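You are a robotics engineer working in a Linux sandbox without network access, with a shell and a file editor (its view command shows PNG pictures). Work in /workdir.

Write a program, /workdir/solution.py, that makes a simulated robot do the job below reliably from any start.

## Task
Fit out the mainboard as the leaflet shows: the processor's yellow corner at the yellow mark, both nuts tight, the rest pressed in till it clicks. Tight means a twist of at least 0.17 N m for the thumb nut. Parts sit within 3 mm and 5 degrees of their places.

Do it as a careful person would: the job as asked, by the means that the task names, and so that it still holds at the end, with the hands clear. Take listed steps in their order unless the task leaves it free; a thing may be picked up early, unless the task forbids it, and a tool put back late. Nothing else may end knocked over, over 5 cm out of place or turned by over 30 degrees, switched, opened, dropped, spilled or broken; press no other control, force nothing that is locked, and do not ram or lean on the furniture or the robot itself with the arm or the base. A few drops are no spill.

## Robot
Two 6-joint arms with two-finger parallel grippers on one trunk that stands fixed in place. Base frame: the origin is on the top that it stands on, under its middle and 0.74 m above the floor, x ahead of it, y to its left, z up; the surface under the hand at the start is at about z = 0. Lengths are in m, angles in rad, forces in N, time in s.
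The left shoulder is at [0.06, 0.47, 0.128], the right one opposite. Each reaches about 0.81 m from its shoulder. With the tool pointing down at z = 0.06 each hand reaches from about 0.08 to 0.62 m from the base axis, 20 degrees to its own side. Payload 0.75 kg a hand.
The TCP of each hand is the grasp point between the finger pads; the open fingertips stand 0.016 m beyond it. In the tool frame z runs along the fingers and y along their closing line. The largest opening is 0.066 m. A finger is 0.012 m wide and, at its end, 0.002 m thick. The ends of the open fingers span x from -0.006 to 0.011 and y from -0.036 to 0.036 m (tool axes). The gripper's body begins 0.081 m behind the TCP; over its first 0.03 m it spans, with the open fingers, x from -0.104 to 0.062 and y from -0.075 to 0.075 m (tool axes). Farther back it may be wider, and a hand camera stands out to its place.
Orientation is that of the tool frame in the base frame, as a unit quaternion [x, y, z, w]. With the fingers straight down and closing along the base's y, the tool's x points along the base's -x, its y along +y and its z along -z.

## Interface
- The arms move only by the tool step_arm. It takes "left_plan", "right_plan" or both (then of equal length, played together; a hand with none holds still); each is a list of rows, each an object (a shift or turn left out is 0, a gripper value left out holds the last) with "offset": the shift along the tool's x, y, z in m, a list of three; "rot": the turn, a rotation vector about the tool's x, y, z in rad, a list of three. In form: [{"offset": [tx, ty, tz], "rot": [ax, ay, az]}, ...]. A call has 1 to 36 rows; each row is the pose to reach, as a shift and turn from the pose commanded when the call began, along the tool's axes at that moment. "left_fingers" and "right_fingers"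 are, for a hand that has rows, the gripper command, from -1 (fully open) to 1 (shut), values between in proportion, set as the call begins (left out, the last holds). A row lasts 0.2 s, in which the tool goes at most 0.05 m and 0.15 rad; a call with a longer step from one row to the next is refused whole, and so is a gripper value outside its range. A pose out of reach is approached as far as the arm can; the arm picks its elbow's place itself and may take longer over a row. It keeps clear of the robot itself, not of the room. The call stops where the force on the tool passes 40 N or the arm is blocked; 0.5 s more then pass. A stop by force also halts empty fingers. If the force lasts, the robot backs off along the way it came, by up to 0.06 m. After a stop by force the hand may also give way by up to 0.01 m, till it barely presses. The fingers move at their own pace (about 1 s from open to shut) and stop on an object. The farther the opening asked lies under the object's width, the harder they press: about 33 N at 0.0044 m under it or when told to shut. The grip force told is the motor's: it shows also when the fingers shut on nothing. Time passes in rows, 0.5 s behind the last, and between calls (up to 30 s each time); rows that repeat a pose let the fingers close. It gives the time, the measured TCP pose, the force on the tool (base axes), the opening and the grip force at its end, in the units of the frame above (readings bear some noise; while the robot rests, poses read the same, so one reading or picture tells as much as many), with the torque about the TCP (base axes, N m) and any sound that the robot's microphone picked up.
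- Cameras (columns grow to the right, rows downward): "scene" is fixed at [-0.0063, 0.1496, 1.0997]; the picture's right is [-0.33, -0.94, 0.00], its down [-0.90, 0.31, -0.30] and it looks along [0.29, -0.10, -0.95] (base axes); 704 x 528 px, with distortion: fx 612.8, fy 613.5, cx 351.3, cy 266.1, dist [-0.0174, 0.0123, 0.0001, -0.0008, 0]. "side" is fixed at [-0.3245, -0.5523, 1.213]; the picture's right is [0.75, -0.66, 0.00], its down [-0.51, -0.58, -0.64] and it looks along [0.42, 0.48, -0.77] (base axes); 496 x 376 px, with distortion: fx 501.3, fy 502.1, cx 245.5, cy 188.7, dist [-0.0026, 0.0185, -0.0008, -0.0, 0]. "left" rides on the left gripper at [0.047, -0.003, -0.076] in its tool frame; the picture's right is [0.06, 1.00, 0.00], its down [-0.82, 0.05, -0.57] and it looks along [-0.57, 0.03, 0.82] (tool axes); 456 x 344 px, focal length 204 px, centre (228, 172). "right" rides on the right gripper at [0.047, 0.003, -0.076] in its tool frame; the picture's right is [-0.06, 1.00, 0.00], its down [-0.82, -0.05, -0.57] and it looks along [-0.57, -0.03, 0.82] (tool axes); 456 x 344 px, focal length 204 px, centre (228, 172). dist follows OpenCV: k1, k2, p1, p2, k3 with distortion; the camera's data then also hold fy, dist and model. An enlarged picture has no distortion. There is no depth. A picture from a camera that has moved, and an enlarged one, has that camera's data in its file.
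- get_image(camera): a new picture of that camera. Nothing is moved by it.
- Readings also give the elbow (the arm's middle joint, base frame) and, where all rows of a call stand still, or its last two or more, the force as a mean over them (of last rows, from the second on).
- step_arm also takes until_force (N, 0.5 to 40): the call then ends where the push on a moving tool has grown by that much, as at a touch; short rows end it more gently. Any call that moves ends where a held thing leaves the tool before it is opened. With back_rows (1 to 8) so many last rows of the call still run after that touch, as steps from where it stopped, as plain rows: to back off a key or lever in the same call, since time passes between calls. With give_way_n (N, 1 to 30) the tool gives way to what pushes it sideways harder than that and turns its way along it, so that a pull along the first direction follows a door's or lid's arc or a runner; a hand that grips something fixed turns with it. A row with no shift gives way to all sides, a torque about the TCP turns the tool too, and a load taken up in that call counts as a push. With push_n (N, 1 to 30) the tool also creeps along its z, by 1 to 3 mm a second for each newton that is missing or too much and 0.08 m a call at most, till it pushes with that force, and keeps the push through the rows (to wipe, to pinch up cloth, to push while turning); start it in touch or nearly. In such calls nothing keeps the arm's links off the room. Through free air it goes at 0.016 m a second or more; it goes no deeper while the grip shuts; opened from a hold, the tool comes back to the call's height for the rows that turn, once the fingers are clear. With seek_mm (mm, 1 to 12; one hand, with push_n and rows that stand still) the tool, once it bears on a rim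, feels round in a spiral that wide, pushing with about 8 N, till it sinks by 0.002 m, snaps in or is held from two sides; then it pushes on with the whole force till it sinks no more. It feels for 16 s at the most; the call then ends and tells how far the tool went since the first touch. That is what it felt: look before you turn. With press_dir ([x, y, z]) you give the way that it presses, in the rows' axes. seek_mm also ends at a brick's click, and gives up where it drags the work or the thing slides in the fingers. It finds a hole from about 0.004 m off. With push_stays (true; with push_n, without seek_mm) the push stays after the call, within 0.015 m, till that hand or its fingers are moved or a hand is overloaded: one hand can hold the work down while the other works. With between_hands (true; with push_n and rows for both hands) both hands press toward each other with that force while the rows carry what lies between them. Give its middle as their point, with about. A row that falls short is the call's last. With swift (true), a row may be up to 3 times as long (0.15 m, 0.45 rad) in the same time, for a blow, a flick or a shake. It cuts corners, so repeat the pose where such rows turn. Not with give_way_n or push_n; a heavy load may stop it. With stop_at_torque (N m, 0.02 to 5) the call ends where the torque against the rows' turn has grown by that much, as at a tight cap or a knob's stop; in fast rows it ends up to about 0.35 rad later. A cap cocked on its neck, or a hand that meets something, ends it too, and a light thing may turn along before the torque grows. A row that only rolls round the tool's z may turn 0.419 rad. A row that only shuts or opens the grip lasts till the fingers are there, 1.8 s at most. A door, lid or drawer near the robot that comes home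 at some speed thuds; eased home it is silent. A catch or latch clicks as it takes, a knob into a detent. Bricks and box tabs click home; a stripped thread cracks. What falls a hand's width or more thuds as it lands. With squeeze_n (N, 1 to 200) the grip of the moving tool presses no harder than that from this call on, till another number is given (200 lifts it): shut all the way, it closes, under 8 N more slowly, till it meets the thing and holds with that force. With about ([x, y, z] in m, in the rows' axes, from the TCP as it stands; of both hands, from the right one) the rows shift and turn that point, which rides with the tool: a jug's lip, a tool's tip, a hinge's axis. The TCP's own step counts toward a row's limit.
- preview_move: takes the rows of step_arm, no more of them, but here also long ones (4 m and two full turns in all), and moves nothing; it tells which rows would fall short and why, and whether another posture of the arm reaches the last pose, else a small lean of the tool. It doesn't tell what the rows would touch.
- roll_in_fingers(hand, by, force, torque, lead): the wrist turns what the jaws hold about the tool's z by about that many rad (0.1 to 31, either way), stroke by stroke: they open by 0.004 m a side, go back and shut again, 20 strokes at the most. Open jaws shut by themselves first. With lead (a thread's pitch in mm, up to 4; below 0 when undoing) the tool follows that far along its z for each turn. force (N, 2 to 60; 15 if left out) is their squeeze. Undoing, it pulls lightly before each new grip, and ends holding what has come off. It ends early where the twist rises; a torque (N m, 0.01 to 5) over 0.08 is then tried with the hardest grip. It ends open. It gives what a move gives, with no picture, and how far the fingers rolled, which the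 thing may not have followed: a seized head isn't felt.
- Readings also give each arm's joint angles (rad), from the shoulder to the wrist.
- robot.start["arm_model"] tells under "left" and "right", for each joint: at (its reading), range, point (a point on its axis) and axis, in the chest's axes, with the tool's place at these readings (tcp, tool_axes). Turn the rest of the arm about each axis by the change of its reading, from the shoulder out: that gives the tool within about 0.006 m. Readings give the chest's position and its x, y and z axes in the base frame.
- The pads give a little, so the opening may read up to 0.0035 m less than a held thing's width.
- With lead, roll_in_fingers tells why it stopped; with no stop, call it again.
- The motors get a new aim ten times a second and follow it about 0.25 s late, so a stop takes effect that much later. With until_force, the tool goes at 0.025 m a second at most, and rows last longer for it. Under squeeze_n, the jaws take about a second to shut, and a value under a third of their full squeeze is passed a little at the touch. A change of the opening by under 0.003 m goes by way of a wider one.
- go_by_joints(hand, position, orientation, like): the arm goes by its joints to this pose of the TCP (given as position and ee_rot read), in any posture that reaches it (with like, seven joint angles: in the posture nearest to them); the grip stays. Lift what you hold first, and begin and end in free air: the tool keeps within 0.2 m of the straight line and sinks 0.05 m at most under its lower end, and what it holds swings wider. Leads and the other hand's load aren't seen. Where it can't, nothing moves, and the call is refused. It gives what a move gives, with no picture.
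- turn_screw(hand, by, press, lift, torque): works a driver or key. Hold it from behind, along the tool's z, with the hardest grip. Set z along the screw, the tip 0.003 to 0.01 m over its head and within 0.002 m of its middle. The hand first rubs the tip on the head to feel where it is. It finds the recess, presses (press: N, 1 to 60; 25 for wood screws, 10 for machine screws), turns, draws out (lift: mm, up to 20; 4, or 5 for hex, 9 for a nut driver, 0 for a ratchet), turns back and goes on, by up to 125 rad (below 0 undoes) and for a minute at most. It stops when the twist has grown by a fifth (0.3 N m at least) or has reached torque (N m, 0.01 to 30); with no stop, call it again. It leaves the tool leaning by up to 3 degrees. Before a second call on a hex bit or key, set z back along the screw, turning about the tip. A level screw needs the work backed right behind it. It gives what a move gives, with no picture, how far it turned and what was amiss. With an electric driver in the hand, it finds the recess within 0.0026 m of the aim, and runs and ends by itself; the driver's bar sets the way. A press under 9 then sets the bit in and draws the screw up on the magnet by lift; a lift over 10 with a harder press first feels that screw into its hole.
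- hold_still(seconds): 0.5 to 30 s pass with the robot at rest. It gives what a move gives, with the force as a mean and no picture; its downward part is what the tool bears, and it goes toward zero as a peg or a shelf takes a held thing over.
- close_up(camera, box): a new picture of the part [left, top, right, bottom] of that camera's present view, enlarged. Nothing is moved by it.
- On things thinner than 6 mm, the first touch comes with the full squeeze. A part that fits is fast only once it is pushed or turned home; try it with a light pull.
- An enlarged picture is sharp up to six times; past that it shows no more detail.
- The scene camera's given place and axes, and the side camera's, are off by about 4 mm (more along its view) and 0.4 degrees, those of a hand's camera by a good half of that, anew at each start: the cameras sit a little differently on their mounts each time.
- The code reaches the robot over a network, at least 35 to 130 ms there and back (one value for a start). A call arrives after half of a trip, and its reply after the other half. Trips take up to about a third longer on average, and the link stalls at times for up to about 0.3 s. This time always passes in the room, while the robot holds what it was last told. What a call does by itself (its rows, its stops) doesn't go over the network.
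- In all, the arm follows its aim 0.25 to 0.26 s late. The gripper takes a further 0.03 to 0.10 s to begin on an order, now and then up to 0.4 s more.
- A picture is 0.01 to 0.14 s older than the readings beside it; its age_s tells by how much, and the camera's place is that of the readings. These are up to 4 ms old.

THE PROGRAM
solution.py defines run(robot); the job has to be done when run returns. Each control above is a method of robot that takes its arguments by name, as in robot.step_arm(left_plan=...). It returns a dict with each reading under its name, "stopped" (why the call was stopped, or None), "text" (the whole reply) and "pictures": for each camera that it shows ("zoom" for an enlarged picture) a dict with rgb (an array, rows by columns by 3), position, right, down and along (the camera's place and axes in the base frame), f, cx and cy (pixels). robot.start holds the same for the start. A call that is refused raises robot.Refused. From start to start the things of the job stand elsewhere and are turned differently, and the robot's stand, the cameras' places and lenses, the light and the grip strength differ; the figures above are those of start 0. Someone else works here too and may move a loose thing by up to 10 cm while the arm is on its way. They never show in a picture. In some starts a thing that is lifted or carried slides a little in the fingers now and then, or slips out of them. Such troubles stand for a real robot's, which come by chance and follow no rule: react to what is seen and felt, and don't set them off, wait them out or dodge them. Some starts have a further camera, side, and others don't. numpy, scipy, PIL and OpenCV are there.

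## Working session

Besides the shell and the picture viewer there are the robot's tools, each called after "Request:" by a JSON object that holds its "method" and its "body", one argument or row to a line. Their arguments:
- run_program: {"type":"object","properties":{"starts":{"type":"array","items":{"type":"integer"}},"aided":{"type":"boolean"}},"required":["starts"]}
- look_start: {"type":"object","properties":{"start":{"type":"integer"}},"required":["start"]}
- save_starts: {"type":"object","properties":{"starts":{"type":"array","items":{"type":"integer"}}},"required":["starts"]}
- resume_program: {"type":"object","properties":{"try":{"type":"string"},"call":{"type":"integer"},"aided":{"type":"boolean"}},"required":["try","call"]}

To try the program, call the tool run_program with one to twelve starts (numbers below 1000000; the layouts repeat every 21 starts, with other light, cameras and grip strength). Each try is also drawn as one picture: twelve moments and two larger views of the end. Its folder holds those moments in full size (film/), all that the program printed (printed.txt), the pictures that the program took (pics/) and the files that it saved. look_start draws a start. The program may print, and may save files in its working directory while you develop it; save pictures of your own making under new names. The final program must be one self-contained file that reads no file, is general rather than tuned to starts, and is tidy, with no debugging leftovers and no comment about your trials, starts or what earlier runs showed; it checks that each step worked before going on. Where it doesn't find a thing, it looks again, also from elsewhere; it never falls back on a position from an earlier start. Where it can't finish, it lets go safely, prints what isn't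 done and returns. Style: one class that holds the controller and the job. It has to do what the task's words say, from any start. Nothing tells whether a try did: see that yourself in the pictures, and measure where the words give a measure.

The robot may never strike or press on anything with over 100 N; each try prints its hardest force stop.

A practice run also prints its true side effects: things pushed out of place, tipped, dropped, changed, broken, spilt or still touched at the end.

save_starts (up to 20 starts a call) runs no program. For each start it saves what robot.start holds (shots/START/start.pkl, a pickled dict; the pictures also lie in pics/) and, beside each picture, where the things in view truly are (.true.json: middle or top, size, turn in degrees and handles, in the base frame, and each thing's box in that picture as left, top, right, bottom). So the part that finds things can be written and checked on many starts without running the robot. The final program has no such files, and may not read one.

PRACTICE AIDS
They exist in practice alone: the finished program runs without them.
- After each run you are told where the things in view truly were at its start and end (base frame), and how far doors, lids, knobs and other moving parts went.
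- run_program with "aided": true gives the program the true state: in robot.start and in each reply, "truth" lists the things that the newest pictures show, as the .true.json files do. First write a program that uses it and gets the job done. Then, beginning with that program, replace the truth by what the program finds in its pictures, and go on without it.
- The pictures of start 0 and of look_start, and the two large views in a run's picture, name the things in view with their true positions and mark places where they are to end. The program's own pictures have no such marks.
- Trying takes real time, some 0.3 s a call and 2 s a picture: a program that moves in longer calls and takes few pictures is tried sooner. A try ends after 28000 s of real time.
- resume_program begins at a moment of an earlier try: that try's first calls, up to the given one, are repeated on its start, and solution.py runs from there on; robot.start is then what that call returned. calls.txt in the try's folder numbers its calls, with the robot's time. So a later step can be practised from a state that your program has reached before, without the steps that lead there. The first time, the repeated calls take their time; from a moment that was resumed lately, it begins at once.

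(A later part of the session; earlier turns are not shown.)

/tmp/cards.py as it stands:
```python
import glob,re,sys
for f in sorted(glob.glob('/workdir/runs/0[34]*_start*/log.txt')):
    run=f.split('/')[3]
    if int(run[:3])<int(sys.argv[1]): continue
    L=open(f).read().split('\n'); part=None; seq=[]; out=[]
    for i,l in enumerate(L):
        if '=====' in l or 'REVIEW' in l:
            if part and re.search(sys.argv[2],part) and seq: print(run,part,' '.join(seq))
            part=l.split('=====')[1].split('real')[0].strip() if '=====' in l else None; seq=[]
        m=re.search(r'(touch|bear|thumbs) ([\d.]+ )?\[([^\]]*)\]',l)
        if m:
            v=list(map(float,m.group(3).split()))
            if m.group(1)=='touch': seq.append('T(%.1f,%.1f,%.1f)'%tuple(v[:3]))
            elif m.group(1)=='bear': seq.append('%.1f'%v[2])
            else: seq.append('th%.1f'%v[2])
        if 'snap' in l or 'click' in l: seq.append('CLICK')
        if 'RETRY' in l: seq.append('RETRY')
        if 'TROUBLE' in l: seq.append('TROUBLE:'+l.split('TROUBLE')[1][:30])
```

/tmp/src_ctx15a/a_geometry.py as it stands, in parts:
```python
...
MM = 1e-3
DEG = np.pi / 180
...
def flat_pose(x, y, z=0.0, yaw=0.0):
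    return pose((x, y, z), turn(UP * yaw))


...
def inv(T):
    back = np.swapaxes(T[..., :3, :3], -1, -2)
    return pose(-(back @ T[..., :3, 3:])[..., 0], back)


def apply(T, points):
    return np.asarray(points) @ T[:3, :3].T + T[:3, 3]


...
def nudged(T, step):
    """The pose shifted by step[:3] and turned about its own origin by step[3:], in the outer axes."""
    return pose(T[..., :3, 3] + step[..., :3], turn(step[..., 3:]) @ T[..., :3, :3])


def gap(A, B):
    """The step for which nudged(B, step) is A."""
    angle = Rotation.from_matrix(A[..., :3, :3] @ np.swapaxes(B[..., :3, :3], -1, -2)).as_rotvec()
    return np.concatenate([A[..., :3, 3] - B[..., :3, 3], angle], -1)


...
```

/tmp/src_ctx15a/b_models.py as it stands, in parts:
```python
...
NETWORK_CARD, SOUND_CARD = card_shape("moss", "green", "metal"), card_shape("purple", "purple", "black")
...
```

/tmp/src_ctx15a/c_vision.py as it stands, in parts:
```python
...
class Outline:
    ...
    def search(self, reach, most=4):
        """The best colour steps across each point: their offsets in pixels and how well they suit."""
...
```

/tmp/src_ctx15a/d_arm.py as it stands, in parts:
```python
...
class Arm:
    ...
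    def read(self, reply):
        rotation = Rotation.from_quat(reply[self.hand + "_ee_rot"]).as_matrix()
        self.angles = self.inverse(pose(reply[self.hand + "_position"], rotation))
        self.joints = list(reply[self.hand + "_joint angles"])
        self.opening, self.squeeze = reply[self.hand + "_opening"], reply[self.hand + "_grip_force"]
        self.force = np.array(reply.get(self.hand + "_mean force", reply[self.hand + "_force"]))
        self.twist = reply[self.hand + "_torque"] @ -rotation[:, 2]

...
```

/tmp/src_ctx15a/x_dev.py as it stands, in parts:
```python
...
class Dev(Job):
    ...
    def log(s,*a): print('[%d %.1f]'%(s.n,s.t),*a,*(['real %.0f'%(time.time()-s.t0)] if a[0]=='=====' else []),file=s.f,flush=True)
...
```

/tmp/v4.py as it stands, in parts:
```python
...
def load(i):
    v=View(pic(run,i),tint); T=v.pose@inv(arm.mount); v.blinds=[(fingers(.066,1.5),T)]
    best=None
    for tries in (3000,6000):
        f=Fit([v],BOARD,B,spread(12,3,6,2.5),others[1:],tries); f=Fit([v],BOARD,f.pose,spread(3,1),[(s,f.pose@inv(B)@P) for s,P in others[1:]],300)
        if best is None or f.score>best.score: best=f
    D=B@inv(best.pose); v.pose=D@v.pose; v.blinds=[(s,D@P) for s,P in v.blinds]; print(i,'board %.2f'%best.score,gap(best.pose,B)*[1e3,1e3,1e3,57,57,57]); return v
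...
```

```bash
cd /workdir; python3 /tmp/cards.py 48 card | cut -c1-1400; python3 /tmp/ce.py 048_start41 | cut -c1-120; grep -B6 -A3 'TROUBLE' runs/048_start7/log.txt | cut -c1-220; grep -A8 'sound card 0' runs/048_start20/log.txt | tail -1; grep 'above\|aside\|merits' runs/048_start20/log.txt runs/048_start41/log.txt | cut -c1-170
```

```text
048_start20 sound card 0 T(-0.2,-0.3,5.4) 4.5 3.5 2.5 CLICK 0.6
048_start41 sound card 0 T(0.7,0.5,6.3) 5.5 5.2 3.5 2.9 CLICK 0.5
048_start41 network card 0 T(0.0,0.4,8.2) 8.3 8.2 8.1 8.0 7.8 RETRY T(-0.5,0.9,11.4) 11.5 11.4 11.3 11.2 10.9 RETRY T(2.3,0.8,11.1) RETRY T(1.4,0.8,11.5) RETRY T(-2.3,0.9,10.9) RETRY T(1.9,0.3,11.1) RETRY T(-2.3,0.7,11.0) RETRY T(2.7,1.0,11.4) RETRY TROUBLE: it does not go in
048_start54 sound card 0 T(1.3,-1.9,5.6) T(1.2,0.3,5.2) T(-0.2,-0.2,7.3) 5.5 4.9 3.6 3.5 CLICK 0.3
048_start7 network card 0 TROUBLE: the arm was stopped on its wa
048_start7 network card 1 T(1.6,0.7,4.9) T(0.7,0.6,5.8) 4.4 4.2 4.0 3.5 2.2 th4.2 th3.0 th2.5 CLICK th-0.1
048_start41
#20 sou sc 0.59 z89 err [0.5 0.7 0.8] est rot [ 0.5 -0.8  0. ] true tilt 0 yaw +0
#22 sou sc 0.51 z59 err [0.4 0.3 1.1] est rot [ 0.  -0.1  0.2] true tilt 1 yaw +0
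      reply step_arm None | heard
#32 net sc 0.57 z84 err [-0.1  0.3  4.7] est rot [0.3 1.1 0.1] true tilt 1 yaw +0
#34 net sc 0.59 z56 err [-0.2 -0.1  3.6] est rot [-0.1 -0.1 -0.1] true tilt 2 yaw +0
    RETRY [1.5 0. ]
#36 net sc 0.51 z81 err [-1.2  0.3  7.2] est rot [-0.2 -0.1 -0. ] true tilt 2 yaw +0
#38 net sc 0.53 z53 err [-0.5  0.5  7.7] est rot [-0.2 -0.3  0. ] true tilt 2 yaw +0
    RETRY [-1.5  0. ]
#40 net sc 0.50 z75 err [-0.8  0.1  7.6] est rot [-0.5  0.6  0.4] true tilt 3 yaw +0
#42 net sc 0.53 z53 err [-0.9  0.2  7.2] est rot [ 0.2 -0.  -0.1] true tilt 3 yaw +0
    RETRY [-1.75  0.  ]
#44 net sc 0.51 z76 err [-1.2  0.4  7.5] est rot [-0.3  0.1  0. ] true tilt 2 yaw +0
#46 net sc 0.56 z53 err [-0.8  0.4  7.4] est rot [ 0.1 -0.3  0.1] true tilt 3 yaw +0
    RETRY [2.25 0.  ]
#48 net sc 0.51 z75 err [-0.5  0.3  7.3] est rot [-0.3  0.6  0.1] true tilt 2 yaw +0
#50 net sc 0.55 z53 err [-0.8  0.2  6.8] est rot [ 0.1 -0.2  0.2] true tilt 2 yaw +0
    RETRY [-2.25  0.  ]
#52 net sc 0.53 z76 err [-0.8  0.5  7.4] est rot [-0.3  0.6 -0.1] true tilt 2 yaw +0
#54 net sc 0.55 z53 err [-0.7  0.5  7.1] est rot [ 0.3 -0.2  0. ] true tilt 3 yaw +0
    RETRY [2.5 0. ]
#56 net sc 0.49 z75 err [-1.3 -0.4  7. ] est rot [-0.6  0.5 -0.2] true tilt 2 yaw +0
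#58 net sc 0.54 z53 err [-0.6  0.2  6.9] est rot [-0.  -0.   0.3] true tilt 2 yaw +0
    RETRY [-2.75  0.  ]
#60 net sc 0.52 z76 err [-0.9  0.4  7.8] est rot [-0.3  0.2 -0.5] true tilt 2 yaw +0
#62 net sc 0.53 z53 err [-0.5  0.3  7.6] est rot [ 0.3 -0.3 -0. ] true tilt 3 yaw +0
    RETRY [2.75 0.  ]
    TROUBLE it does not go in
#71 net sc 0.59 z88 err [0.2 0.2 0.9] est rot [0.2 2.2 0.5] true tilt 1 yaw +0
#73 net sc 0.61 z59 err [-0.7 -0.5  0.7] est rot [-0.   0.2  0.2] true tilt 1 yaw +0
    RETRY [-1.25  0.  ]
#75 net sc 0.59 z84 err [-0.6  0.4  0.9] est rot [-0.4  0.5  0.2] true tilt 2 yaw +0
#77 net sc 0.56 z59 err [-0.2  0.1  1.1] est rot [ 0.1 -0.2  0. ] true tilt 2 yaw +0
      thumbs 8.5 [ 0.17 -0.35  3.
      reply step_arm None | heard
[60 144.1] TAKE right network card tip [32.  -1.6 25. ] z [ 0.1  -0.99  0.  ] cost 7.2 open 66 clear 8.0 low 1.3
[62 149.9] fit 13 network card score 0.77 count 414
[64 151.7] fit 14 network card score 0.76 count 410
[67 155.3] at grasp [ 0.35 -0.19 -0.72 -0.07  0.15 -0.08] [ 0.2 -0.3  1.4]
[68 157.7] gripped 0.049 20.6 width 0.05
[70 161.9]   reply step_arm stopped in row 8 (right hand): the held thing left the tool; the commanded pose is now the measured one | stopped in row 8 (right hand): the held thing left the tool; the commanded pose is now
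[70 161.9] TROUBLE the arm was stopped on its way
[70 161.9] ===== network card 1 real 228
[82 168.5] spot 39 0.77 0.71 [334.35 162.56] -90.19702088043891
[82 168.5] spot 6 0.60 0.56 [384.75 -52.16] -91.13818289883285
[122 267.0] gripped 0.0488 32.9 width 0.05
runs/048_start20/log.txt:[52 129.7]   merits [0.13 0.1  0.13 0.09 0.13 0.05 0.12 0.08] [ 2.63 -4.   -2.76  0.52 -2.4  -0.15]
runs/048_start20/log.txt:[54 132.9]   merits [0.3  0.26 0.26 0.19 0.12 0.07 0.09 0.04] [-1.57 -2.93 -1.71  2.68 -0.94  0.69]
runs/048_start20/log.txt:[56 137.2] fit 14 above sound card score 0.46 count 0
runs/048_start20/log.txt:[56 137.2]    above 0.18 0.46 0.46 0.46 0.17 0.13 0.13 0.10 0.10 mid [137.04 -99.81  14.65] tilt 62
runs/048_start20/log.txt:[58 145.6] fit 15 aside sound card score 0.39 count 0
runs/048_start20/log.txt:[58 145.6]    aside 0.39 mid [137.01 -99.94  14.39] tilt 62
runs/048_start20/log.txt:[112 250.9]   merits [0.25 0.19 0.11 0.04 0.69 0.62 0.47 0.41] [  -7.31  -53.48   21.02 -171.49   19.9     0.5 ]
runs/048_start20/log.txt:[130 283.2] fit 30 above network card score 0.55 count 0
runs/048_start20/log.txt:[130 283.2]    above 0.53 0.55 0.54 0.54 0.53 0.53 0.54 0.53 0.54 mid [129.13  18.26   4.34] tilt 90
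runs/048_start20/log.txt:[132 290.2] fit 31 aside network card score 0.58 count 0
runs/048_start20/log.txt:[132 290.2]    aside 0.58 mid [129.48  18.71   6.16] tilt 90
runs/048_start41/log.txt:[51 133.0]   merits [0.1  0.06 0.08 0.06 0.24 0.13 0.23 0.17] [-42.95  18.05  17.4   62.51 165.55 -15.75]
runs/048_start41/log.txt:[53 136.9] fit 13 above sound card score 0.54 count 0
runs/048_start41/log.txt:[53 136.9]    above 0.06 0.54 0.54 0.54 0.19 0.19 0.19 0.18 0.18 mid [ 150.02 -102.74   15.02] tilt 62
runs/048_start41/log.txt:[55 146.8] fit 14 aside sound card score 0.61 count 0
runs/048_start41/log.txt:[55 146.8]    aside 0.61 mid [ 149.42 -102.01   15.44] tilt 62
runs/048_start41/log.txt:[111 254.1]   merits [0.55 0.58 0.43 0.37 0.23 0.15 0.1  0.06] [-4.48 -0.09 14.22 -0.5   3.83  0.4 ]
runs/048_start41/log.txt:[274 473.0] fit 64 above network card score 0.74 count 0
runs/048_start41/log.txt:[274 473.0]    above 0.02 0.74 0.11 0.11 0.08 0.11 0.07 0.07 0.07 mid [80.44 98.46  5.36] tilt 89
runs/048_start41/log.txt:[276 482.3] fit 65 aside network card score 0.74 count 0
runs/048_start41/log.txt:[276 482.3]    aside 0.74 mid [80.48 99.14  6.31] tilt 90
```

```bash
cd /workdir; grep -n 'network card 0' -A62 runs/048_start41/log.txt | cut -c1-150 | grep -v 'board score' | head -50; C=3 W=460 python3 tools/nv.py 048_start41 30 31 32 34 36 73
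```

```text
3:[9 11.6] identify processor 0.36 (array([280., 363.,  17.]), array([0., 0., 1.])) cooler 0.25 (array([130., 233.,  21.]), array([ 0., -0.,  1.])) fi
4-[9 11.6] identify
11-[28 78.7] errors right [ 10.85  -1.17   1.68  12.07   1.35   7.37 -21.23  -1.54 -12.53   0.81  -0.32   1.08  -2.67   1.22  -0.15]
12-[28 78.7] ===== sound card 0 real 144
19-[49 128.0] errors left [ 7.71 -1.68 -0.49  4.33 -0.9  -0.2  -3.32 15.15  9.56 -1.01  0.46  1.93  0.04  1.42  0.09]
20-[51 133.0] fit 12 inspect sound card score 0.35 count 205
21-[51 133.0]   merits [0.1  0.06 0.08 0.06 0.24 0.13 0.23 0.17] [-42.95  18.05  17.4   62.51 165.55 -15.75]
22-[53 136.9] fit 13 above sound card score 0.54 count 0
23-[53 136.9]    above 0.06 0.54 0.54 0.54 0.19 0.19 0.19 0.18 0.18 mid [ 150.02 -102.74   15.02] tilt 62
24-[55 146.8] fit 14 aside sound card score 0.61 count 0
25-[55 146.8]    aside 0.61 mid [ 149.42 -102.01   15.44] tilt 62
26-[57 157.9] TAKE right sound card tip [-32.   -1.6  25. ] z [ 0.1  -0.99  0.  ] cost 10.7 open 55 clear 2.5 low -0.5
27-[60 169.3] fit 15 sound card score 0.68 count 337
28-[62 171.2] fit 16 sound card score 0.67 count 276
29-[68 177.8] at grasp [ 1.29 -0.52 -0.86 -0.03 -0.05 -0.15] [-1.2  0.9  4.9]
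30-[69 179.8] gripped 0.0489 33.1 width 0.05
31-[73 192.5] fit 17 held sound card score 0.70 count 207
32-[73 192.5]   firm 0.60 loose 0.70 wild 0.70 [ 0.52  0.35  2.18  0.06 -4.78 -0.15]
33-[73 192.5] TAKE left sound card tip [ 0.  0. 27.] z [ 0.  0. -1.] cost 1.2 open 24 clear 5.6 low 124.3
34-[75 198.7] fit 18 sound card score 0.76 count 162
35-[77 200.7] fit 19 sound card score 0.69 count 154
36-[81 205.9] at grasp [ 0.26  0.62  0.21  0.17 -0.11  0.05] [ 2.2 -4.4 -1.5]
37-[82 207.8] gripped 0.0079 33.2 width 0.008
38-[89 223.5] fit 20 held sound card score 0.59 count 148
39-[89 223.5]   firm 0.58 loose 0.59 wild 0.58 [-0.28 -0.07 -0.77  0.06 -0.09 -0.18]
41-[94 227.5] fit 22 held sound card score 0.51 count 151
42-[94 227.5]   firm 0.51 loose 0.50 wild 0.51 [-0.06  0.1   0.02  0.02  0.01 -0.05]
44-[97 231.3] touch [ 0.68  0.54  6.34 -0.05 -0.15 -0.02] [0.  0.3 8.6]
45-[98 233.6]   bear 5.0 [ 0.84  0.55  5.54 -0.04  0.17 -0.02] [-0.3  1.8  8.1]
46-[99 235.8]   bear 11.25 [ 0.94  0.5   5.23  0.04 -0.23 -0.02] [-0.4 -1.2 11.3]
47-[100 238.0]   bear 17.5 [ 0.82  0.22  3.45 -0.2   0.34 -0.02] [ 0.   1.8 15.4]
48-[101 240.2]   bear 23.75 [ 0.85  0.12  2.93  0.2  -0.39 -0.02] [ 3.9 -5.5 20.1]
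49-[102 242.6]   reply step_arm None | heard: snap
50-[102 242.6]   bear 30.0 [-0.02  0.08  0.54 -0.12  0.25 -0.02] [-0.3  1.8 27. ]
52-[109 250.3] fit 25 seated sound card score 0.40 count 205
53-[109 250.3] SEATED sound card 0.40 [-0.23 -0.07  0.12 -0.17 -0.21  0.13]
54:[109 250.3] ===== network card 0 real 322
55-[111 254.1] fit 26 inspect network card score 0.67 count 315
56-[111 254.1]   merits [0.55 0.58 0.43 0.37 0.23 0.15 0.1  0.06] [-4.48 -0.09 14.22 -0.5   3.83  0.4 ]
57-[113 262.2] TAKE right network card tip [32. -5. 25.] z [-0.5  -0.87  0.  ] cost 6.0 open 55 clear 2.5 low 4.3
58-[116 271.6] fit 27 network card score 0.77 count 461
59-[118 274.0] fit 28 network card score 0.82 count 403
60-[123 279.9] at grasp [ 0.58  0.3   0.21 -0.09 -0.16  0.05] [ 1.9  6.5 -2.3]
61-[124 281.9] gripped 0.0489 33.3 width 0.05
62-[127 287.8] fit 29 held network card score 0.87 count 318
63-[127 287.8]   firm 0.87 loose 0.87 wild 0.88 [ 0.9   0.61 -0.22  0.44  0.07 -0.36]
64-[127 287.8] TAKE left network card tip [ 0.  0. 27.] z [ 0.  0. -1.] cost 1.2 open 24 clear 8.0 low 137.2
65-[129 294.5] fit 30 network card score 0.85 count 219
66-[131 296.1] fit 31 network card score 0.78 count 219
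67-[135 301.4] at grasp [-0.44 -0.13  0.68 -0.1   0.05  0.13] [ 1.7 -2.5 -1.6]
```

View /tmp/a.png

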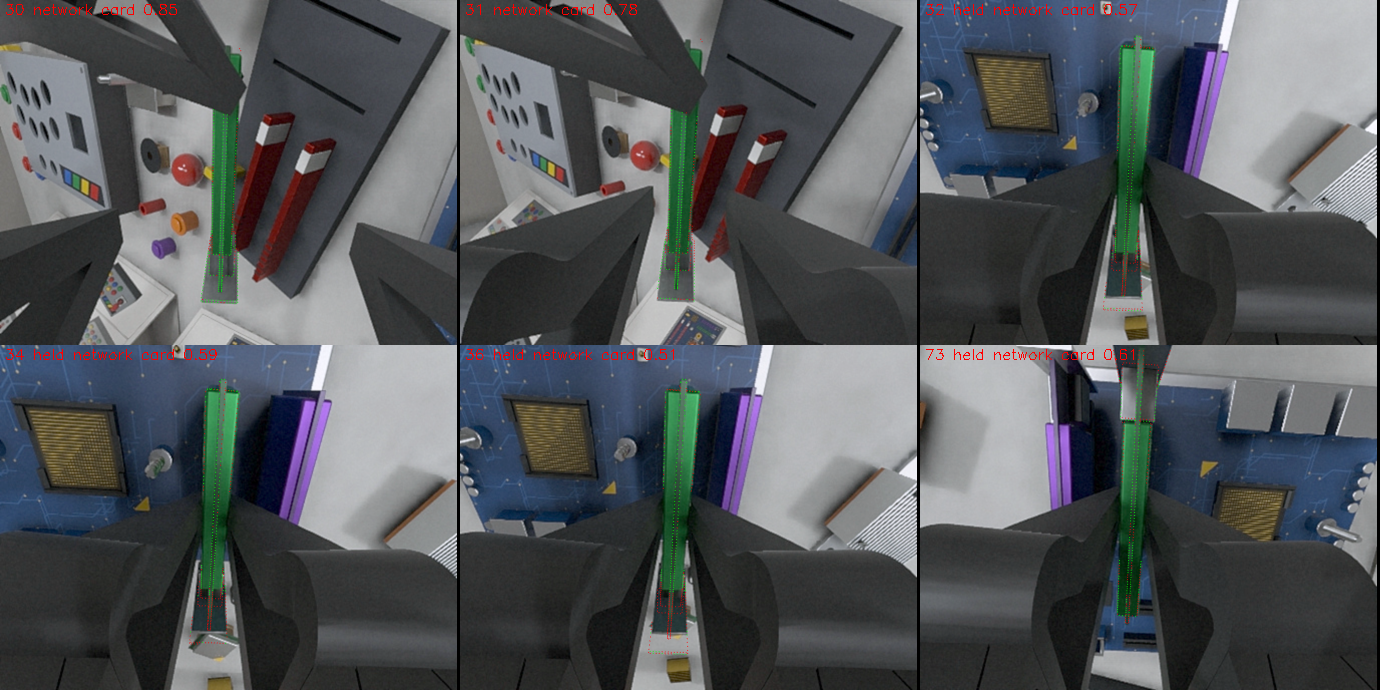

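```bash
cd /workdir; sed -n '67,100p' runs/048_start41/log.txt | grep -v 'board score' | cut -c1-130; cat src/c_vision.py | sed -n '/^class Fit/,$p'; cat tools/lib.py | head -40
```

```text
[135 301.4] at grasp [-0.44 -0.13  0.68 -0.1   0.05  0.13] [ 1.7 -2.5 -1.6]
[136 303.0] gripped 0.0079 33.2 width 0.008
[144 321.7] fit 32 held network card score 0.57 count 243
[144 321.7]   firm 0.56 loose 0.57 wild 0.57 [-3.57 -0.69 -2.2   0.08 -1.68  0.02]
[149 326.0] fit 34 held network card score 0.59 count 232
[149 326.0]   firm 0.59 loose 0.58 wild 0.59 [ 0.09  0.02  0.16  0.01 -0.01 -0.05]
[151 328.8] touch [ 0.04  0.42  8.21  0.35 -0.18  0.05] [-0.4  3.  14.1]
[152 331.0]   bear 5.0 [-0.    0.32  8.33 -0.06 -0.11  0.04] [-3.   2.5  7.3]
[153 333.2]   bear 11.25 [-0.01  0.34  8.23  0.1  -0.11  0.04] [ 0.5 -1.6 17.4]
[154 335.6]   bear 17.5 [-0.    0.22  8.13 -0.06 -0.11  0.04] [-1.1  2.3 19.2]
[155 337.9]   bear 23.75 [ 0.03  0.18  8.03  0.02 -0.02  0.04] [ 1.1  1.2 29.6]
[156 340.1]   bear 30.0 [-0.07  0.28  7.83  0.02 -0.02  0.04] [ 0.1 -1.5 35.7]
[157 341.5] RETRY [1.5 0. ]
[161 344.0] fit 36 held network card score 0.51 count 247
[161 344.0]   firm 0.54 loose 0.51 wild 0.51 [-0.12 -0.01 -3.72 -0.07 -0.15  0.1 ]
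[167 349.3] fit 38 held network card score 0.53 count 237
[167 349.3]   firm 0.53 loose 0.58 wild 0.57 [ 0.11  0.2   0.17 -0.22  0.01 -0.06]
[172 356.1] touch [-0.49  0.89 11.42  0.24 -0.35  0.02] [-3.3  7.  24.5]
[173 358.3]   bear 5.0 [-0.45  0.72 11.53 -0.01 -0.1   0.18] [-2.3  2.1 12. ]
[174 360.6]   bear 11.25 [-0.57  0.65 11.43  0.16  0.06 -0.14] [-0.4 -0.4 22.7]
[175 362.8]   bear 17.5 [-0.65  0.53 11.33 -0.   -0.11 -0.14] [-1.8  0.1 24. ]
[176 365.0]   bear 23.75 [-0.83  0.39 11.24  0.07  0.14  0.18] [-1.5  0.8 31.6]
[177 367.2]   bear 30.0 [-0.86  0.43 10.94 -0.01  0.06  0.02] [ 1.3 -3.3 37.2]
[178 368.4] RETRY [-1.5  0. ]
[182 371.1] fit 40 held network card score 0.50 count 241
[182 371.1]   firm 0.50 loose 0.50 wild 0.50 [-0.44  0.08 -0.95 -0.04 -0.17  0.09]
[188 376.2] fit 42 held network card score 0.53 count 231
[188 376.2]   firm 0.53 loose 0.55 wild 0.55 [ 0.07 -0.01  0.76 -0.04  0.01 -0.03]
class Fit:
    """The pose of a thing that best explains its edges in some views, near a guess.

    spread holds, as columns, the steps of one standard deviation that the guess may be off by.
    Two more unknowns let all solids be a little larger or smaller, and bright areas bleed into dark ones.
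    score is the share of the expected edges that were found; covariance tells what is left unsure.
    """

    SWELL, BLEED = 0.2 * MM, 0.3

    def __init__(self, views, shape, guess, spread, others=(), tries=400):
        self.pose, self.score, self.count, self.covariance = guess, 0.0, 0, spread @ spread.T
        random = np.random.RandomState(0)
        spread = np.c_[spread, np.zeros((6, 2))]
        self.state = state = np.zeros(spread.shape[1])
        for stage in range(4):
            wide = stage < 2 and tries > 0
            slopes, offsets, merits, weights = [], [], [], []
            for view in views:
                outline = Outline(view, shape, self.pose, others, 8.0 if wide else 4.0)
                if not len(outline.points):
                    continue
                across = outline.slopes()
                slope = np.c_[across, np.cross(outline.points - self.pose[:3, 3], across)] @ spread
                slope[:, -2] = self.SWELL * np.sum(across * outline.outward, 1)
                slope[:, -1] = self.BLEED * np.clip(np.subtract(*BRIGHTNESS[outline.sides]), -1, 1)
                reach = int(np.clip(2.5 * np.percentile(norm(slope), 80) / (1 + 2 * stage), 5, 45)) if wide else 4
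                offset, merit = outline.search(reach, 6 if wide else 2)
                slopes.append(slope), offsets.append(offset), merits.append(merit), weights.append(outline.weight)
            if sum(map(len, slopes)) < 8:
                self.score = 0.0
                return
            self.slope, self.offset, self.merit, self.weight = map(np.concatenate, (slopes, offsets, merits, weights))
            self.offset += (self.slope[:, :-2] @ state[:-2])[:, None]
            self.trust = min(0.35, 60 / self.weight.sum())
            starts, blurs = state[None], (1.2, 0.8, 0.6, 0.6)
            if wide:
                blur = float(np.clip(np.percentile(norm(self.slope), 80) / (3 + 6 * stage), 1.5, 6))
                starts = state + np.vstack([0 * state, random.randn(tries, len(state)) / (1 + 2 * stage)])
                starts = starts[np.r_[0, np.argsort(-self.likelihood(starts, blur))[:14]]]
                blurs = np.geomspace(blur, 1.0, 8)
            for blur in blurs:
                starts, firmness = self.improve(starts, blur)
            best = np.argmax(self.likelihood(starts, blur))
            state = starts[best]
            self.pose = nudged(guess, spread @ state)
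        self.covariance = spread @ np.linalg.inv(firmness[best]) @ spread.T
        self.count = self.weight.sum()
        self.score = np.minimum(2 * self.pulls(state[None], 0.9)[1].max(2)[0], 1) @ self.weight / self.count
        self.state = state

    def pulls(self, states, blur):
        miss = self.offset - (states @ self.slope.T)[:, :, None]
        return miss, self.merit * np.exp(-0.5 * (miss / blur) ** 2)

    def likelihood(self, states, blur):
        found = np.log(0.08 + self.pulls(states, blur)[1].sum(2)) @ self.weight
        return self.trust * found - 0.5 * np.sum(states ** 2, 1)

    def improve(self, states, blur):
        miss, pull = self.pulls(states, blur)
        pull = pull / (0.08 + pull.sum(2, keepdims=True)) * (self.weight * self.trust / blur ** 2)[:, None]
        firmness = np.eye(states.shape[1]) + (self.slope.T * pull.sum(2)[:, None]) @ self.slope
        force = np.sum(pull * miss, 2) @ self.slope - states
        return states + np.linalg.solve(firmness, force[..., None])[..., 0], firmness


def spread(shift, angle, rise=None, lean=None):
    """Standard deviations (mm, degrees) of a pose: sideways, in yaw, in height and in tilt."""
    rise, lean = shift if rise is None else rise, angle if lean is None else lean
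    return np.diag([shift * MM, shift * MM, rise * MM, lean * DEG, lean * DEG, angle * DEG])


def locate(view, shape, guess, doubt, others, tries):
    """A fit in one view that puts little trust in how large the thing looks."""
    slack = np.r_[0.5 * MM / (shape.high - shape.low).max() * (apply(guess, shape.middle) - view.pose[:3, 3]), 0, 0, 0]
    fit = Fit([view], shape, guess, np.c_[doubt, slack], others, tries)
    fit.pose = nudged(fit.pose, -slack * fit.state[doubt.shape[1]])
    return fit
import glob, pickle, sys, time
open('/tmp/_all.py','w').write(''.join(open(f).read() for f in sorted(glob.glob('/workdir/src/[a-w]_*.py')))); exec(compile(open('/tmp/_all.py').read(),'/tmp/_all.py','exec'))
np.set_printoptions(precision=2,suppress=True,linewidth=200)
def draw(view,items,others=(),k=2,gamma=0.7):
    im=cv2.resize((255*(np.clip(view.rgb,0,255)/255.)**gamma).astype(np.uint8),None,fx=k,fy=k,interpolation=cv2.INTER_CUBIC)
    for n,(shape,T) in enumerate(items):
        o=Outline(view,shape,T,list(others)+[x for j,x in enumerate(items) if j!=n],3.0)
        if not len(o.points): continue
        off,mer=o.search(3,2); good=(mer*(abs(off)<1.0)).max(1)>0.25
        for p,g in zip(o.pixels,good):
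            cv2.circle(im,tuple(np.round((p*k-0.5)*4).astype(int)),2,(0,255,0) if g else (255,0,0),-1,cv2.LINE_8,2)
    return im
def save(ims,cols,out='/tmp/a.png',w=None,labels=None):
    w=w or ims[0].shape[1]; h=w*3//4; o=[]
    for i,im in enumerate(ims):
        s=min(w/im.shape[1],h/im.shape[0]); im=cv2.resize(im,None,fx=s,fy=s,interpolation=cv2.INTER_AREA) if abs(s-1)>.02 else im
        c=np.zeros((h,w,3),np.uint8); c[:im.shape[0],:im.shape[1]]=im[:h,:w,::-1]
        cv2.putText(c,str(labels[i] if labels else i),(4,14),0,.5,(0,0,255),1); o.append(c)
    while len(o)%cols: o.append(o[0]*0)
    cv2.imwrite(out,np.vstack([np.hstack(o[i:i+cols]) for i in range(0,len(o),cols)]))
```

```bash
cd /workdir; cat src/x_dev.py; ls -t /tmp/*.py | head -12
```

```text
import sys, pickle, time, os, traceback
np.set_printoptions(precision=2,suppress=True,linewidth=220)
class Dev(Job):
    def __init__(s,robot):
        super().__init__(robot); s.f=open('log.txt','w'); s.notes=[]; s.n=0; s.t=robot.start['time']; s.calls=[]; s.truth={}; s.t0=time.time()
    def log(s,*a): print('[%d %.1f]'%(s.n,s.t),*a,*(['real %.0f'%(time.time()-s.t0)] if a[0]=='=====' else []),file=s.f,flush=True)
    def call(s,control,**k):
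        s.n+=1; r=super().call(control,**k); s.t=r.get('time',s.t)
        for t in r.get('truth') or []: s.truth.setdefault(t['name'],[]).append((s.n,t))
        if control=='close_up':
            if 'heard' in r['text']: s.log('IMAGE heard',r['text'][-200:])
            return r
        s.calls.append((s.n,control,{a:b for a,b in k.items() if 'plan' not in a},s.left.aim.copy(),s.left.angles.copy(),s.left.force,r['text']))
        extra=[l for l in r['text'].splitlines() if not l.startswith(('left_','right_','time','chest','truth','left joints allow','right joints allow','stops so far'))]
        if extra or r['stopped']: s.log('  reply',control,r['stopped'],'|',' '.join(extra)[:400])
        return r
    def note(s,what,arm,views,fit,others):
        s.notes.append(dict(n=s.n,what=what,hand=arm and arm.hand,views=[(cv2.imencode('.jpg',np.clip(v.rgb,0,255).astype(np.uint8),[1,97,cv2.IMWRITE_JPEG_SAMPLING_FACTOR,0x111111])[1],v.f,v.centre,v.pose.copy()) for v in views],pose=fit.pose,score=fit.score,
            others=[([k for k,v in globals().items() if v is sh] or [sh.solids],T) for sh,T in list(others)+views[0].blinds],tool=arm and arm.tool(),angles=arm and arm.angles,opening=arm and arm.opening))
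        s.log('fit',len(s.notes)-1,what,'score %.2f count %d'%(fit.score,fit.count))
    def keep(s,part,what,view,others,found):
        m,T=max(found,key=lambda f:f[0]); F=type('F',(),dict(pose=T,score=m,count=0)); s.note(what+' '+part.name,s.left,[view],F,others); s.notes[-1]['guess']=part.pose
        s.log('  ',what,' '.join('%.2f'%f[0] for f in found),'mid',apply(T,part.shape.middle)*1e3,'tilt %.0f'%(np.arccos(np.clip(T[2,2],-1,1))/DEG))
    def save(s,part):
        if "MOCK" in globals(): return
        arms={a.hand:dict({k:v for k,v in a.__dict__.items() if k not in('lens','load')},load=a.load and a.load.name) for a in s.arms}
        parts=[{k:getattr(p,k) for k in('pose','seat','seats','merit','fast','upset')} for p in s.parts]
        pickle.dump(dict(arms=arms,parts=parts,n=s.n,things=[t.pose for t in(s.board,s.holder,s.rest)],leaflets=[t.pose for t in s.leaflets],clutter=s.clutter.astype(np.float16)),open('%s%d.pkl'%(part.name.replace(' ','_'),s.setbacks),'wb'))
        s.dump()
    def dump(s):
        if "MOCK" not in globals(): pickle.dump(dict(notes=s.notes,calls=s.calls,truth=s.truth),open('log.pkl','wb'))
def mmdeg(g): return g/np.r_[[MM]*3,[DEG]*3]
def where(s,a,seat): return mmdeg(gap(inv(seat)@a.tool()@a.grasp,np.eye(4)))
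def revive(robot,run,name):
    class F:
        start=pickle.load(open(f'/workdir/runs/{run}/start.pkl','rb'))
        def __getattr__(_,n): return getattr(robot,n)
    s=Dev(F()); S=pickle.load(open(f'/workdir/runs/{run}/{name}.pkl','rb'))
    for a in s.arms: a.__dict__.update(S['arms'][a.hand]); a.load=a.load and [p for p in s.parts if p.name==a.load][0]
    for p,d in zip(s.parts,S['parts']): p.__dict__.update(d)
    s.board.pose,s.holder.pose,s.rest.pose=S['things']; s.leaflets=[Thing(LEAFLET,T) for T in S['leaflets']]; s.clutter=S['clutter'].astype(float); s.n=S['n']; s.overview=1; return s
def run(robot):
    if 'RESUME' in globals(): s=revive(robot,*RESUME)
    else:
        if "MOCK" not in globals(): pickle.dump(dict(robot.start),open('start.pkl','wb'))
        s=Dev(robot)
    try: experiment(s) if 'experiment' in globals() else s.work()
    except Exception: s.log(traceback.format_exc()); print("CRASH")
    s.log('END real %.0f cpu %.0f'%(time.time()-s.t0,time.process_time())); s.dump()
/tmp/_all.py
/tmp/ch.py
/tmp/ce.py
/tmp/m2.py
/tmp/x_cards2.py
/tmp/x_cards.py
/tmp/cards.py
/tmp/ends.py
/tmp/final_v2.py
/tmp/e6.py
/tmp/e5.py
/tmp/e4.py
```

```bash
cd /workdir; cat /tmp/ch.py; cat > /tmp/ch2.py <<'E'
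import sys,re
exec(open('/workdir/tools/lib.py').read())
rows=[]
for run in sorted(glob.glob('/workdir/runs/04[12678]_start*'))+sorted(glob.glob('/workdir/runs/03[789]_start*')):
    try: L=pickle.load(open(run+'/log.pkl','rb'))
    except Exception: continue
    N=L['notes']; T=L['truth']; log=open(run+'/log.txt').read().split('\n')
    if 'mainboard test rig' not in T: continue
    rig=T['mainboard test rig'][0][1]; B=flat_pose(*rig['centre'][:2],0,rig['yaw']*DEG)
    for i,n in enumerate(N[:-1]):
        if n['what'].startswith('held') and 'card' in n['what'] and n['hand']=='left' and N[i+1]['what']=='board' and N[i-1]['what']==n['what'][5:]:
            name=n['what'][5:]; t=[t for k,t in T[name] if k==n['n']]
            if not t: continue
            t=t[0]; j=[k for k,l in enumerate(log) if '] fit %d held'%i in l][0]
            m=re.search(r'firm ([\d.]+) loose ([\d.]+) wild ([\d.]+) \[([^\]]*)\]',log[j+1])
            if not m: continue
            d=np.array(list(map(float,m.group(4).split())))*np.r_[[MM]*3,[DEG]*3]
            G=inv(n['tool'])@n['pose']; prior=n['tool']@nudged(G,-d)
            Bv=N[i+1]['pose']; tr=apply(inv(B),np.array(t['centre']))*1e3; o=[]
            for P in (prior,n['pose']):
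                est=inv(Bv)@P; e=apply(est,NETWORK_CARD.middle)*1e3-tr; g=gap(est,np.eye(4))/DEG
                o.append(np.r_[e,np.hypot(g[3],g[4])-t['tilt'],g[4]])
            rows.append(o); print(run[-12:],name[:3],m.group(1),m.group(2),m.group(3),'true tilt',t['tilt'],'prior',np.round(o[0],1),'fit',np.round(o[1],1))
r=np.array(rows); print(len(r),'rms',np.sqrt((r**2).mean(0)),'med',np.median(abs(r),0))
E
python3 /tmp/ch2.py
```

```text
import sys,re
exec(open('/workdir/tools/nv.py').read().split("if __name__")[0])
def chains():
    out=[]
    for f in sorted(glob.glob('/workdir/runs/04[67]_*/log.pkl')):
        run=f.split('/')[3]; L=load(run); N=L['notes']; T=L['truth']; log=open(f'/workdir/runs/{run}/log.txt').read().split('\n')
        rig=T['mainboard test rig'][0][1]; B=flat_pose(*rig['centre'][:2],0,rig['yaw']*DEG); cur=None
        for i,n in enumerate(N):
            if n['what'].startswith('held') and 'card' in n['what'] and n['hand']=='left' and N[i+1]['what']=='board':
                name=n['what'][5:]; t=[t for k,t in T[name] if k==n['n']]
                if not N[i-1]['what']=='board' or not N[i-2]['what'].startswith('held'):
                    k=[j for j,l in enumerate(log) if 'fit %d held'%i in l][0]
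                    g=np.array(list(map(float,re.findall(r'\[([^\]]*)\]',log[k+1])[-1].split())))*np.r_[[MM]*3,[DEG]*3]
                    cur=dict(run=run,name=name,g0=nudged(inv(n['tool'])@n['pose'],-g),items=[]); out.append(cur)
                if t: cur['items'].append((i,n,N[i+1]['pose'],apply(inv(B),np.array(t[0]['centre']))*1e3,t[0]['tilt']))
    return out
def err(tool,g,board,tr): return apply(inv(board)@tool@g,NETWORK_CARD.middle)*1e3-tr
def fits(view,shape,tool,g,others,doubts):
    axes=lever(tool[:3,:3]@(g[:3,3]-TIP))@np.kron(np.eye(2),tool[:3,:3])
    return [locate(view,shape,tool@g,axes*d*np.repeat((MM,DEG),3),others,800) for d in doubts]
FIRM,LOOSE,WILD=(0.5,1.2,1.2,0.5,0.15,0.6),(3,1.2,4,1,4,1),(6,3,6,5,10,4)
def v_none(view,shape,tool,g,others,k): return g
def v_old(view,shape,tool,g,others,k):
    a,b,c=fits(view,shape,tool,g,others,(FIRM,LOOSE,WILD)); f=b if b.score>a.score+.05 or k%2==0 else a; f=c if c.score>f.score+.12 else f; return inv(tool)@f.pose
def swivel(d,th):
    def v(view,shape,tool,g,others,k):
        a,b,c=fits(view,shape,tool,g,others,(d if k%2==0 else FIRM,LOOSE,WILD)); f=b if b.score>a.score+th else a; f=c if c.score>f.score+.12 else f; return inv(tool)@f.pose
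    return v
def run(v,C,show=False):
    E=[]
    for c in C:
        g=c['g0']; es=[]
        for k,(i,n,board,tr,tilt) in enumerate(c['items'][:8]):
            g=v(mkview(n['views'][-1]),shape_of(n['what']),n['tool'],g,others_of(n),k); e=err(n['tool'],g,board,tr); es.append(e)
        E.append(es)
    return E
if __name__=='__main__':
    C=chains(); V=dict(none=v_none,old=v_old,sw=swivel((0.8,1.2,0.8,1,4,1),.05),sw2=swivel((1.5,1.2,0.5,1,3,1),.05)); R={k:run(v,C) for k,v in V.items()}
    for j,c in enumerate(C):
        print(c['run'][1:3],c['run'][9:].ljust(3),c['name'][:3],len(c['items']),' | '.join(k+' '+' '.join('%4.1f,%4.1f'%(e[0],e[2]) for e in (R[k][j][:1] if k=='none' else [R[k][j][1],R[k][j][-1]])) for k in V))
    for k in V: print(k,'first',np.sqrt(np.mean([np.square(es[0 if k=='none' else 1]) for es in R[k]],0)),'later',np.sqrt(np.mean([np.square(e) for es in R[k] for e in es[3::2]],0)))
046_start116 sou 0.53 0.57 0.56 true tilt 2 prior [ 1.7 -0.6 -0.9 -1.2  0.8] fit [ 0.5 -0.1 -1.2  0.3  2.2]
046_start116 net 0.64 0.64 0.64 true tilt 2 prior [ 0.5 -0.9 -1.  -1.4  0.4] fit [ 0.4  0.1 -0.9 -0.9  1.1]
046_start128 sou 0.63 0.65 0.70 true tilt 2 prior [-3.6 -0.7  2.1 -1.2 -0.6] fit [-1.7 -0.3  0.5  1.   2.6]
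046_start128 net 0.70 0.70 0.70 true tilt 0 prior [-0.6 -1.1 -0.8  0.4 -0.4] fit [-0.9 -0.3  0.1  0.2 -0.1]
/046_start47 net 0.75 0.79 0.79 true tilt 2 prior [ 0.4 -0.2 -0.  -1.4 -0.6] fit [-0.4 -0.4  0.5 -1.4  0.1]
/046_start47 sou 0.67 0.68 0.68 true tilt 0 prior [ 0.8  0.4 -1.3  0.3 -0.2] fit [-0.1 -0.5 -0.8  0.7 -0.2]
/046_start54 sou 0.72 0.69 0.69 true tilt 1 prior [-1.3 -0.6 -0.1  0.5 -0.6] fit [-0.1 -0.4 -0.9  0.7 -1.4]
/046_start54 net 0.50 0.49 0.50 true tilt 1 prior [-1.1 -0.9 -2.7 -0.9 -0. ] fit [-0.7 -0.1 -2.3 -0.4  0.3]
/046_start59 sou 0.60 0.60 0.60 true tilt 2 prior [-0.5  0.  -0.8  0.   1.5] fit [-0.1 -0.8 -1.6 -0.6  0.3]
/046_start59 net 0.70 0.71 0.70 true tilt 1 prior [-1.9 -1.5 -1.9  0.4  1.1] fit [-1.3 -0.8 -1.   0.5 -0. ]
/046_start68 net 0.78 0.80 0.80 true tilt 2 prior [ 0.8  0.8  0.1 -1.7 -0.3] fit [ 0.3  0.3 -0.9 -0.9 -1.1]
/046_start68 sou 0.70 0.71 0.72 true tilt 1 prior [ 0.4  0.2 -1.2 -0.6 -0.3] fit [ 0.4 -0.2 -0.9  0.5 -1. ]
047_start116 sou 0.46 0.47 0.47 true tilt 2 prior [ 1.6  0.6 -0.6 -1.   0.9] fit [ 0.6  0.7 -1.1  0.4  2.3]
047_start116 net 0.65 0.68 0.68 true tilt 1 prior [-0.1  0.1 -1.  -0.7  0.2] fit [-0.2  0.4 -0.7 -0.1  0.9]
047_start128 sou 0.56 0.57 0.76 true tilt 2 prior [-3.7  0.4  1.1 -1.7 -0.3] fit [-1.  -0.2 -0.3  1.5  3.1]
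047_start128 net 0.74 0.77 0.77 true tilt 1 prior [-1.5 -0.1 -1.3 -0.6 -0.4] fit [-2.1 -0.1  0.4  0.   0.9]
/047_start16 net 0.71 0.68 0.70 true tilt 2 prior [-0.4 -0.1  2.7  0.3  1.9] fit [-1.4 -0.3  4.3  1.2  3.2]
/047_start16 sou 0.76 0.70 0.73 true tilt 1 prior [ 1.  -0.8  1.3 -0.4  0.3] fit [ 2.8 -0.2  2.9 -0.   0.7]
/047_start20 net 0.62 0.62 0.62 true tilt 2 prior [-0.2 -1.  -1.7 -1.6 -0.4] fit [ 0.2 -0.2  0.3  1.  -3. ]
/047_start45 sou 0.62 0.68 0.67 true tilt 2 prior [-1.4 -0.7  2.2 -1.4 -0.5] fit [ 0.2  0.2 -1.   0.6 -2.6]
/047_start45 net 0.67 0.74 0.74 true tilt 1 prior [ 0.7  0.6 -2.5 -0.5 -0.2] fit [-0.1  0.5 -0.7  0.2  1.1]
/047_start54 sou 0.74 0.71 0.70 true tilt 2 prior [-1.   0.1 -0.1 -0.9 -0.5] fit [-0.5 -0.  -0.9 -0.3 -1. ]
/047_start54 net 0.53 0.54 0.53 true tilt 0 prior [-0.1 -0.2 -0.6  0.3 -0.1] fit [-0.2  0.3  0.7  0.8  0.8]
/047_start54 net 0.51 0.54 0.54 true tilt 1 prior [-0.5 -0.1 -0.5 -0.6 -0.2] fit [-0.3 -0.2 -0.3 -0.  -0.9]
/047_start68 net 0.69 0.73 0.74 true tilt 1 prior [ 0.7 -0.2  0.4 -0.3 -0.7] fit [-0.7 -0.  -0.5  0.5  1.5]
/047_start68 sou 0.70 0.70 0.70 true tilt 1 prior [ 0.1 -0.  -1.7 -0.7 -0.2] fit [-0.4 -0.1 -0.8 -0.7 -0.3]
s/047_start7 net 0.72 0.73 0.73 true tilt 0 prior [ 3.2  0.4  2.   0.4 -0.4] fit [2.5 0.7 1.8 0.9 0.9]
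s/047_start7 sou 0.59 0.61 0.60 true tilt 1 prior [ 0.1 -0.3 -0.7 -0.5 -0.5] fit [-1.4  0.6  2.8  2.2  3. ]
s/047_start7 sou 0.61 0.61 0.62 true tilt 1 prior [-0.6 -0.2 -2.  -0.4 -0.5] fit [-0.9 -0.4  1.5  1.1  2. ]
/048_start20 sou 0.39 0.38 0.39 true tilt 1 prior [ 0.3 -0.3 -1.  -0.6 -0.4] fit [-0.5 -0.2 -0.1  0.5 -1.2]
/048_start20 net 0.58 0.58 0.58 true tilt 2 prior [-0.4  0.3  1.1 -1.6 -0.4] fit [-0.5  0.5  0.8 -0.7 -1.3]
/048_start41 sou 0.58 0.59 0.58 true tilt 0 prior [ 0.7  0.6  0.   1.  -0.9] fit [ 0.5  0.7  0.8  0.9 -0.8]
/048_start41 net 0.56 0.57 0.57 true tilt 1 prior [ 2.7 -0.4  2.5 -0.3 -0.6] fit [-0.1  0.3  4.7  0.1  1.1]
/048_start41 net 0.58 0.59 0.59 true tilt 1 prior [ 0.5  0.7 -0.6 -0.4 -0.5] fit [0.2 0.2 0.9 1.2 2.2]
/048_start54 sou 0.75 0.75 0.75 true tilt 2 prior [-1.  -1.3 -0.1 -0.8 -0.6] fit [-0.8 -0.7 -0.5 -0.3 -0.9]
/048_start54 net 0.56 0.57 0.58 true tilt 1 prior [-1.2 -0.6 -1.8 -0.9  0.1] fit [-1.2  0.2 -1.9 -0.1  0.8]
s/048_start7 net 0.73 0.73 0.74 true tilt 1 prior [ 0.3 -0.5 -0.5 -0.7 -0.3] fit [ 0.4 -0.  -0.6 -0.1 -0.8]
s/048_start7 sou 0.62 0.61 0.64 true tilt 0 prior [-0.  -0.3 -1.7  0.5 -0.4] fit [-0.5 -0.4 -1.   2.2 -2.2]
s/037_start0 net 0.69 0.69 0.70 true tilt 1 prior [-0.1 -0.7 -1.5 -0.3 -0.7] fit [-0.3 -0.4 -0.9 -0.5 -0.5]
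s/037_start2 sou 0.56 0.58 0.53 true tilt 1 prior [ 0.6 -2.  -1.5  0.1 -1. ] fit [-0.1  0.  -0.9  0.2 -1.1]
s/037_start2 sou 0.61 0.69 0.70 true tilt 1 prior [ 0.5 -0.5  1.3 -0.6 -0.4] fit [-0.6 -0.3 -0.9 -0.6  0.4]
s/037_start2 net 0.66 0.68 0.68 true tilt 3 prior [-0.4  0.2  0.3 -2.9 -0.1] fit [-0.7  0.3  1.  -1.1 -1.8]
/037_start27 net 0.54 0.53 0.53 true tilt 1 prior [-0.1 -0.3 -0.8 -0.5  0.1] fit [-1.   0.  -0.  -0.2 -0.6]
/037_start27 sou 0.52 0.60 0.63 true tilt 3 prior [-2.7 -1.6  0.5 -2.1  0.7] fit [-0.8 -0.5 -0.8 -0.6 -2.4]
s/037_start4 sou 0.40 0.42 0.43 true tilt 3 prior [-1.5  0.3  1.4 -2.4 -0.3] fit [-3.1 -0.3  3.4 -2.1 -0.4]
s/037_start4 net 0.68 0.69 0.69 true tilt 2 prior [-1.3 -0.1  0.3 -0.3 -1.3] fit [-1.  -0.2 -0.3  0.3 -1.8]
s/038_start0 net 0.72 0.76 0.76 true tilt 2 prior [ 0.7  0.3  2.5 -1.6 -0.1] fit [-0.5 -0.1 -1.2 -1.   0.9]
s/038_start0 sou 0.54 0.55 0.55 true tilt 1 prior [ 0.6 -0.2 -1.9 -0.6 -0.4] fit [ 0.5 -0.6 -1.3 -0.8 -0.1]
/038_start10 net 0.62 0.64 0.65 true tilt 1 prior [ 0.8  0.3  0.9 -0.5 -0.4] fit [ 0.9 -0.2 -0.5  1.3  2.3]
/038_start10 sou 0.66 0.69 0.71 true tilt 2 prior [ 1.8 -0.9 -2.5 -1.8 -0.2] fit [ 0.8 -0.4 -1.1 -1.2  0.5]
s/038_start8 sou 0.57 0.64 0.65 true tilt 3 prior [-1.8 -0.9  2.7 -2.5 -0.5] fit [-0.1 -0.3  0.7  0.6 -3.6]
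s/038_start8 net 0.72 0.74 0.74 true tilt 2 prior [-0.6 -0.2  0.6 -1.6 -0.4] fit [-1.3 -0.5  2.  -1.1  0.8]
s/038_start9 sou 0.50 0.53 0.59 true tilt 3 prior [-1.2 -0.2  0.2 -2.1 -0.6] fit [-0.3 -0.1 -1.   0.1 -3. ]
/039_start15 sou 0.37 0.52 0.54 true tilt 4 prior [-2.4  0.7  2.8 -3.5  0.3] fit [-0.1  0.3 -0.8  0.5 -4.5]
/039_start15 net 0.61 0.61 0.60 true tilt 1 prior [-0.5 -0.6 -1.3 -0.6  0.2] fit [-0.1 -0.3 -1.3 -0.8  0.1]
/039_start16 net 0.49 0.60 0.63 true tilt 3 prior [ 0.2 -0.9 11.7 -1.   1.6] fit [-1.6 -0.1  7.5  2.3  5.2]
/039_start16 sou 0.68 0.70 0.68 true tilt 1 prior [ 1.6 -0.2  1.7 -0.2  0.6] fit [ 2.1  0.3  2.5 -0.1  0.7]
/039_start19 sou 0.56 0.58 0.59 true tilt 0 prior [ 0.6  0.6 -0.9  0.5 -0.4] fit [-0.2  0.7 -0.8  0.4  0.4]
/039_start19 net 0.52 0.59 0.57 true tilt 1 prior [-0.5  0.2  4.6 -0.3 -0.6] fit [-1.   0.4 -0.7 -0.3  0.4]
s/039_start7 net 0.73 0.72 0.72 true tilt 0 prior [ 2.1 -0.3  1.3  0.2 -0.2] fit [ 2.3  0.2  1.8  0.1 -0. ]
s/039_start7 sou 0.63 0.63 0.63 true tilt 1 prior [-0.2 -0.3 -0.4 -0.4 -0.6] fit [-1.9  0.6  2.9  1.8  2.6]
61 rms [[1.31 0.65 2.15 1.17 0.63]
 [1.07 0.38 1.78 0.92 1.79]] med [[0.66 0.38 1.17 0.57 0.41]
 [0.51 0.28 0.93 0.63 0.98]]
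```

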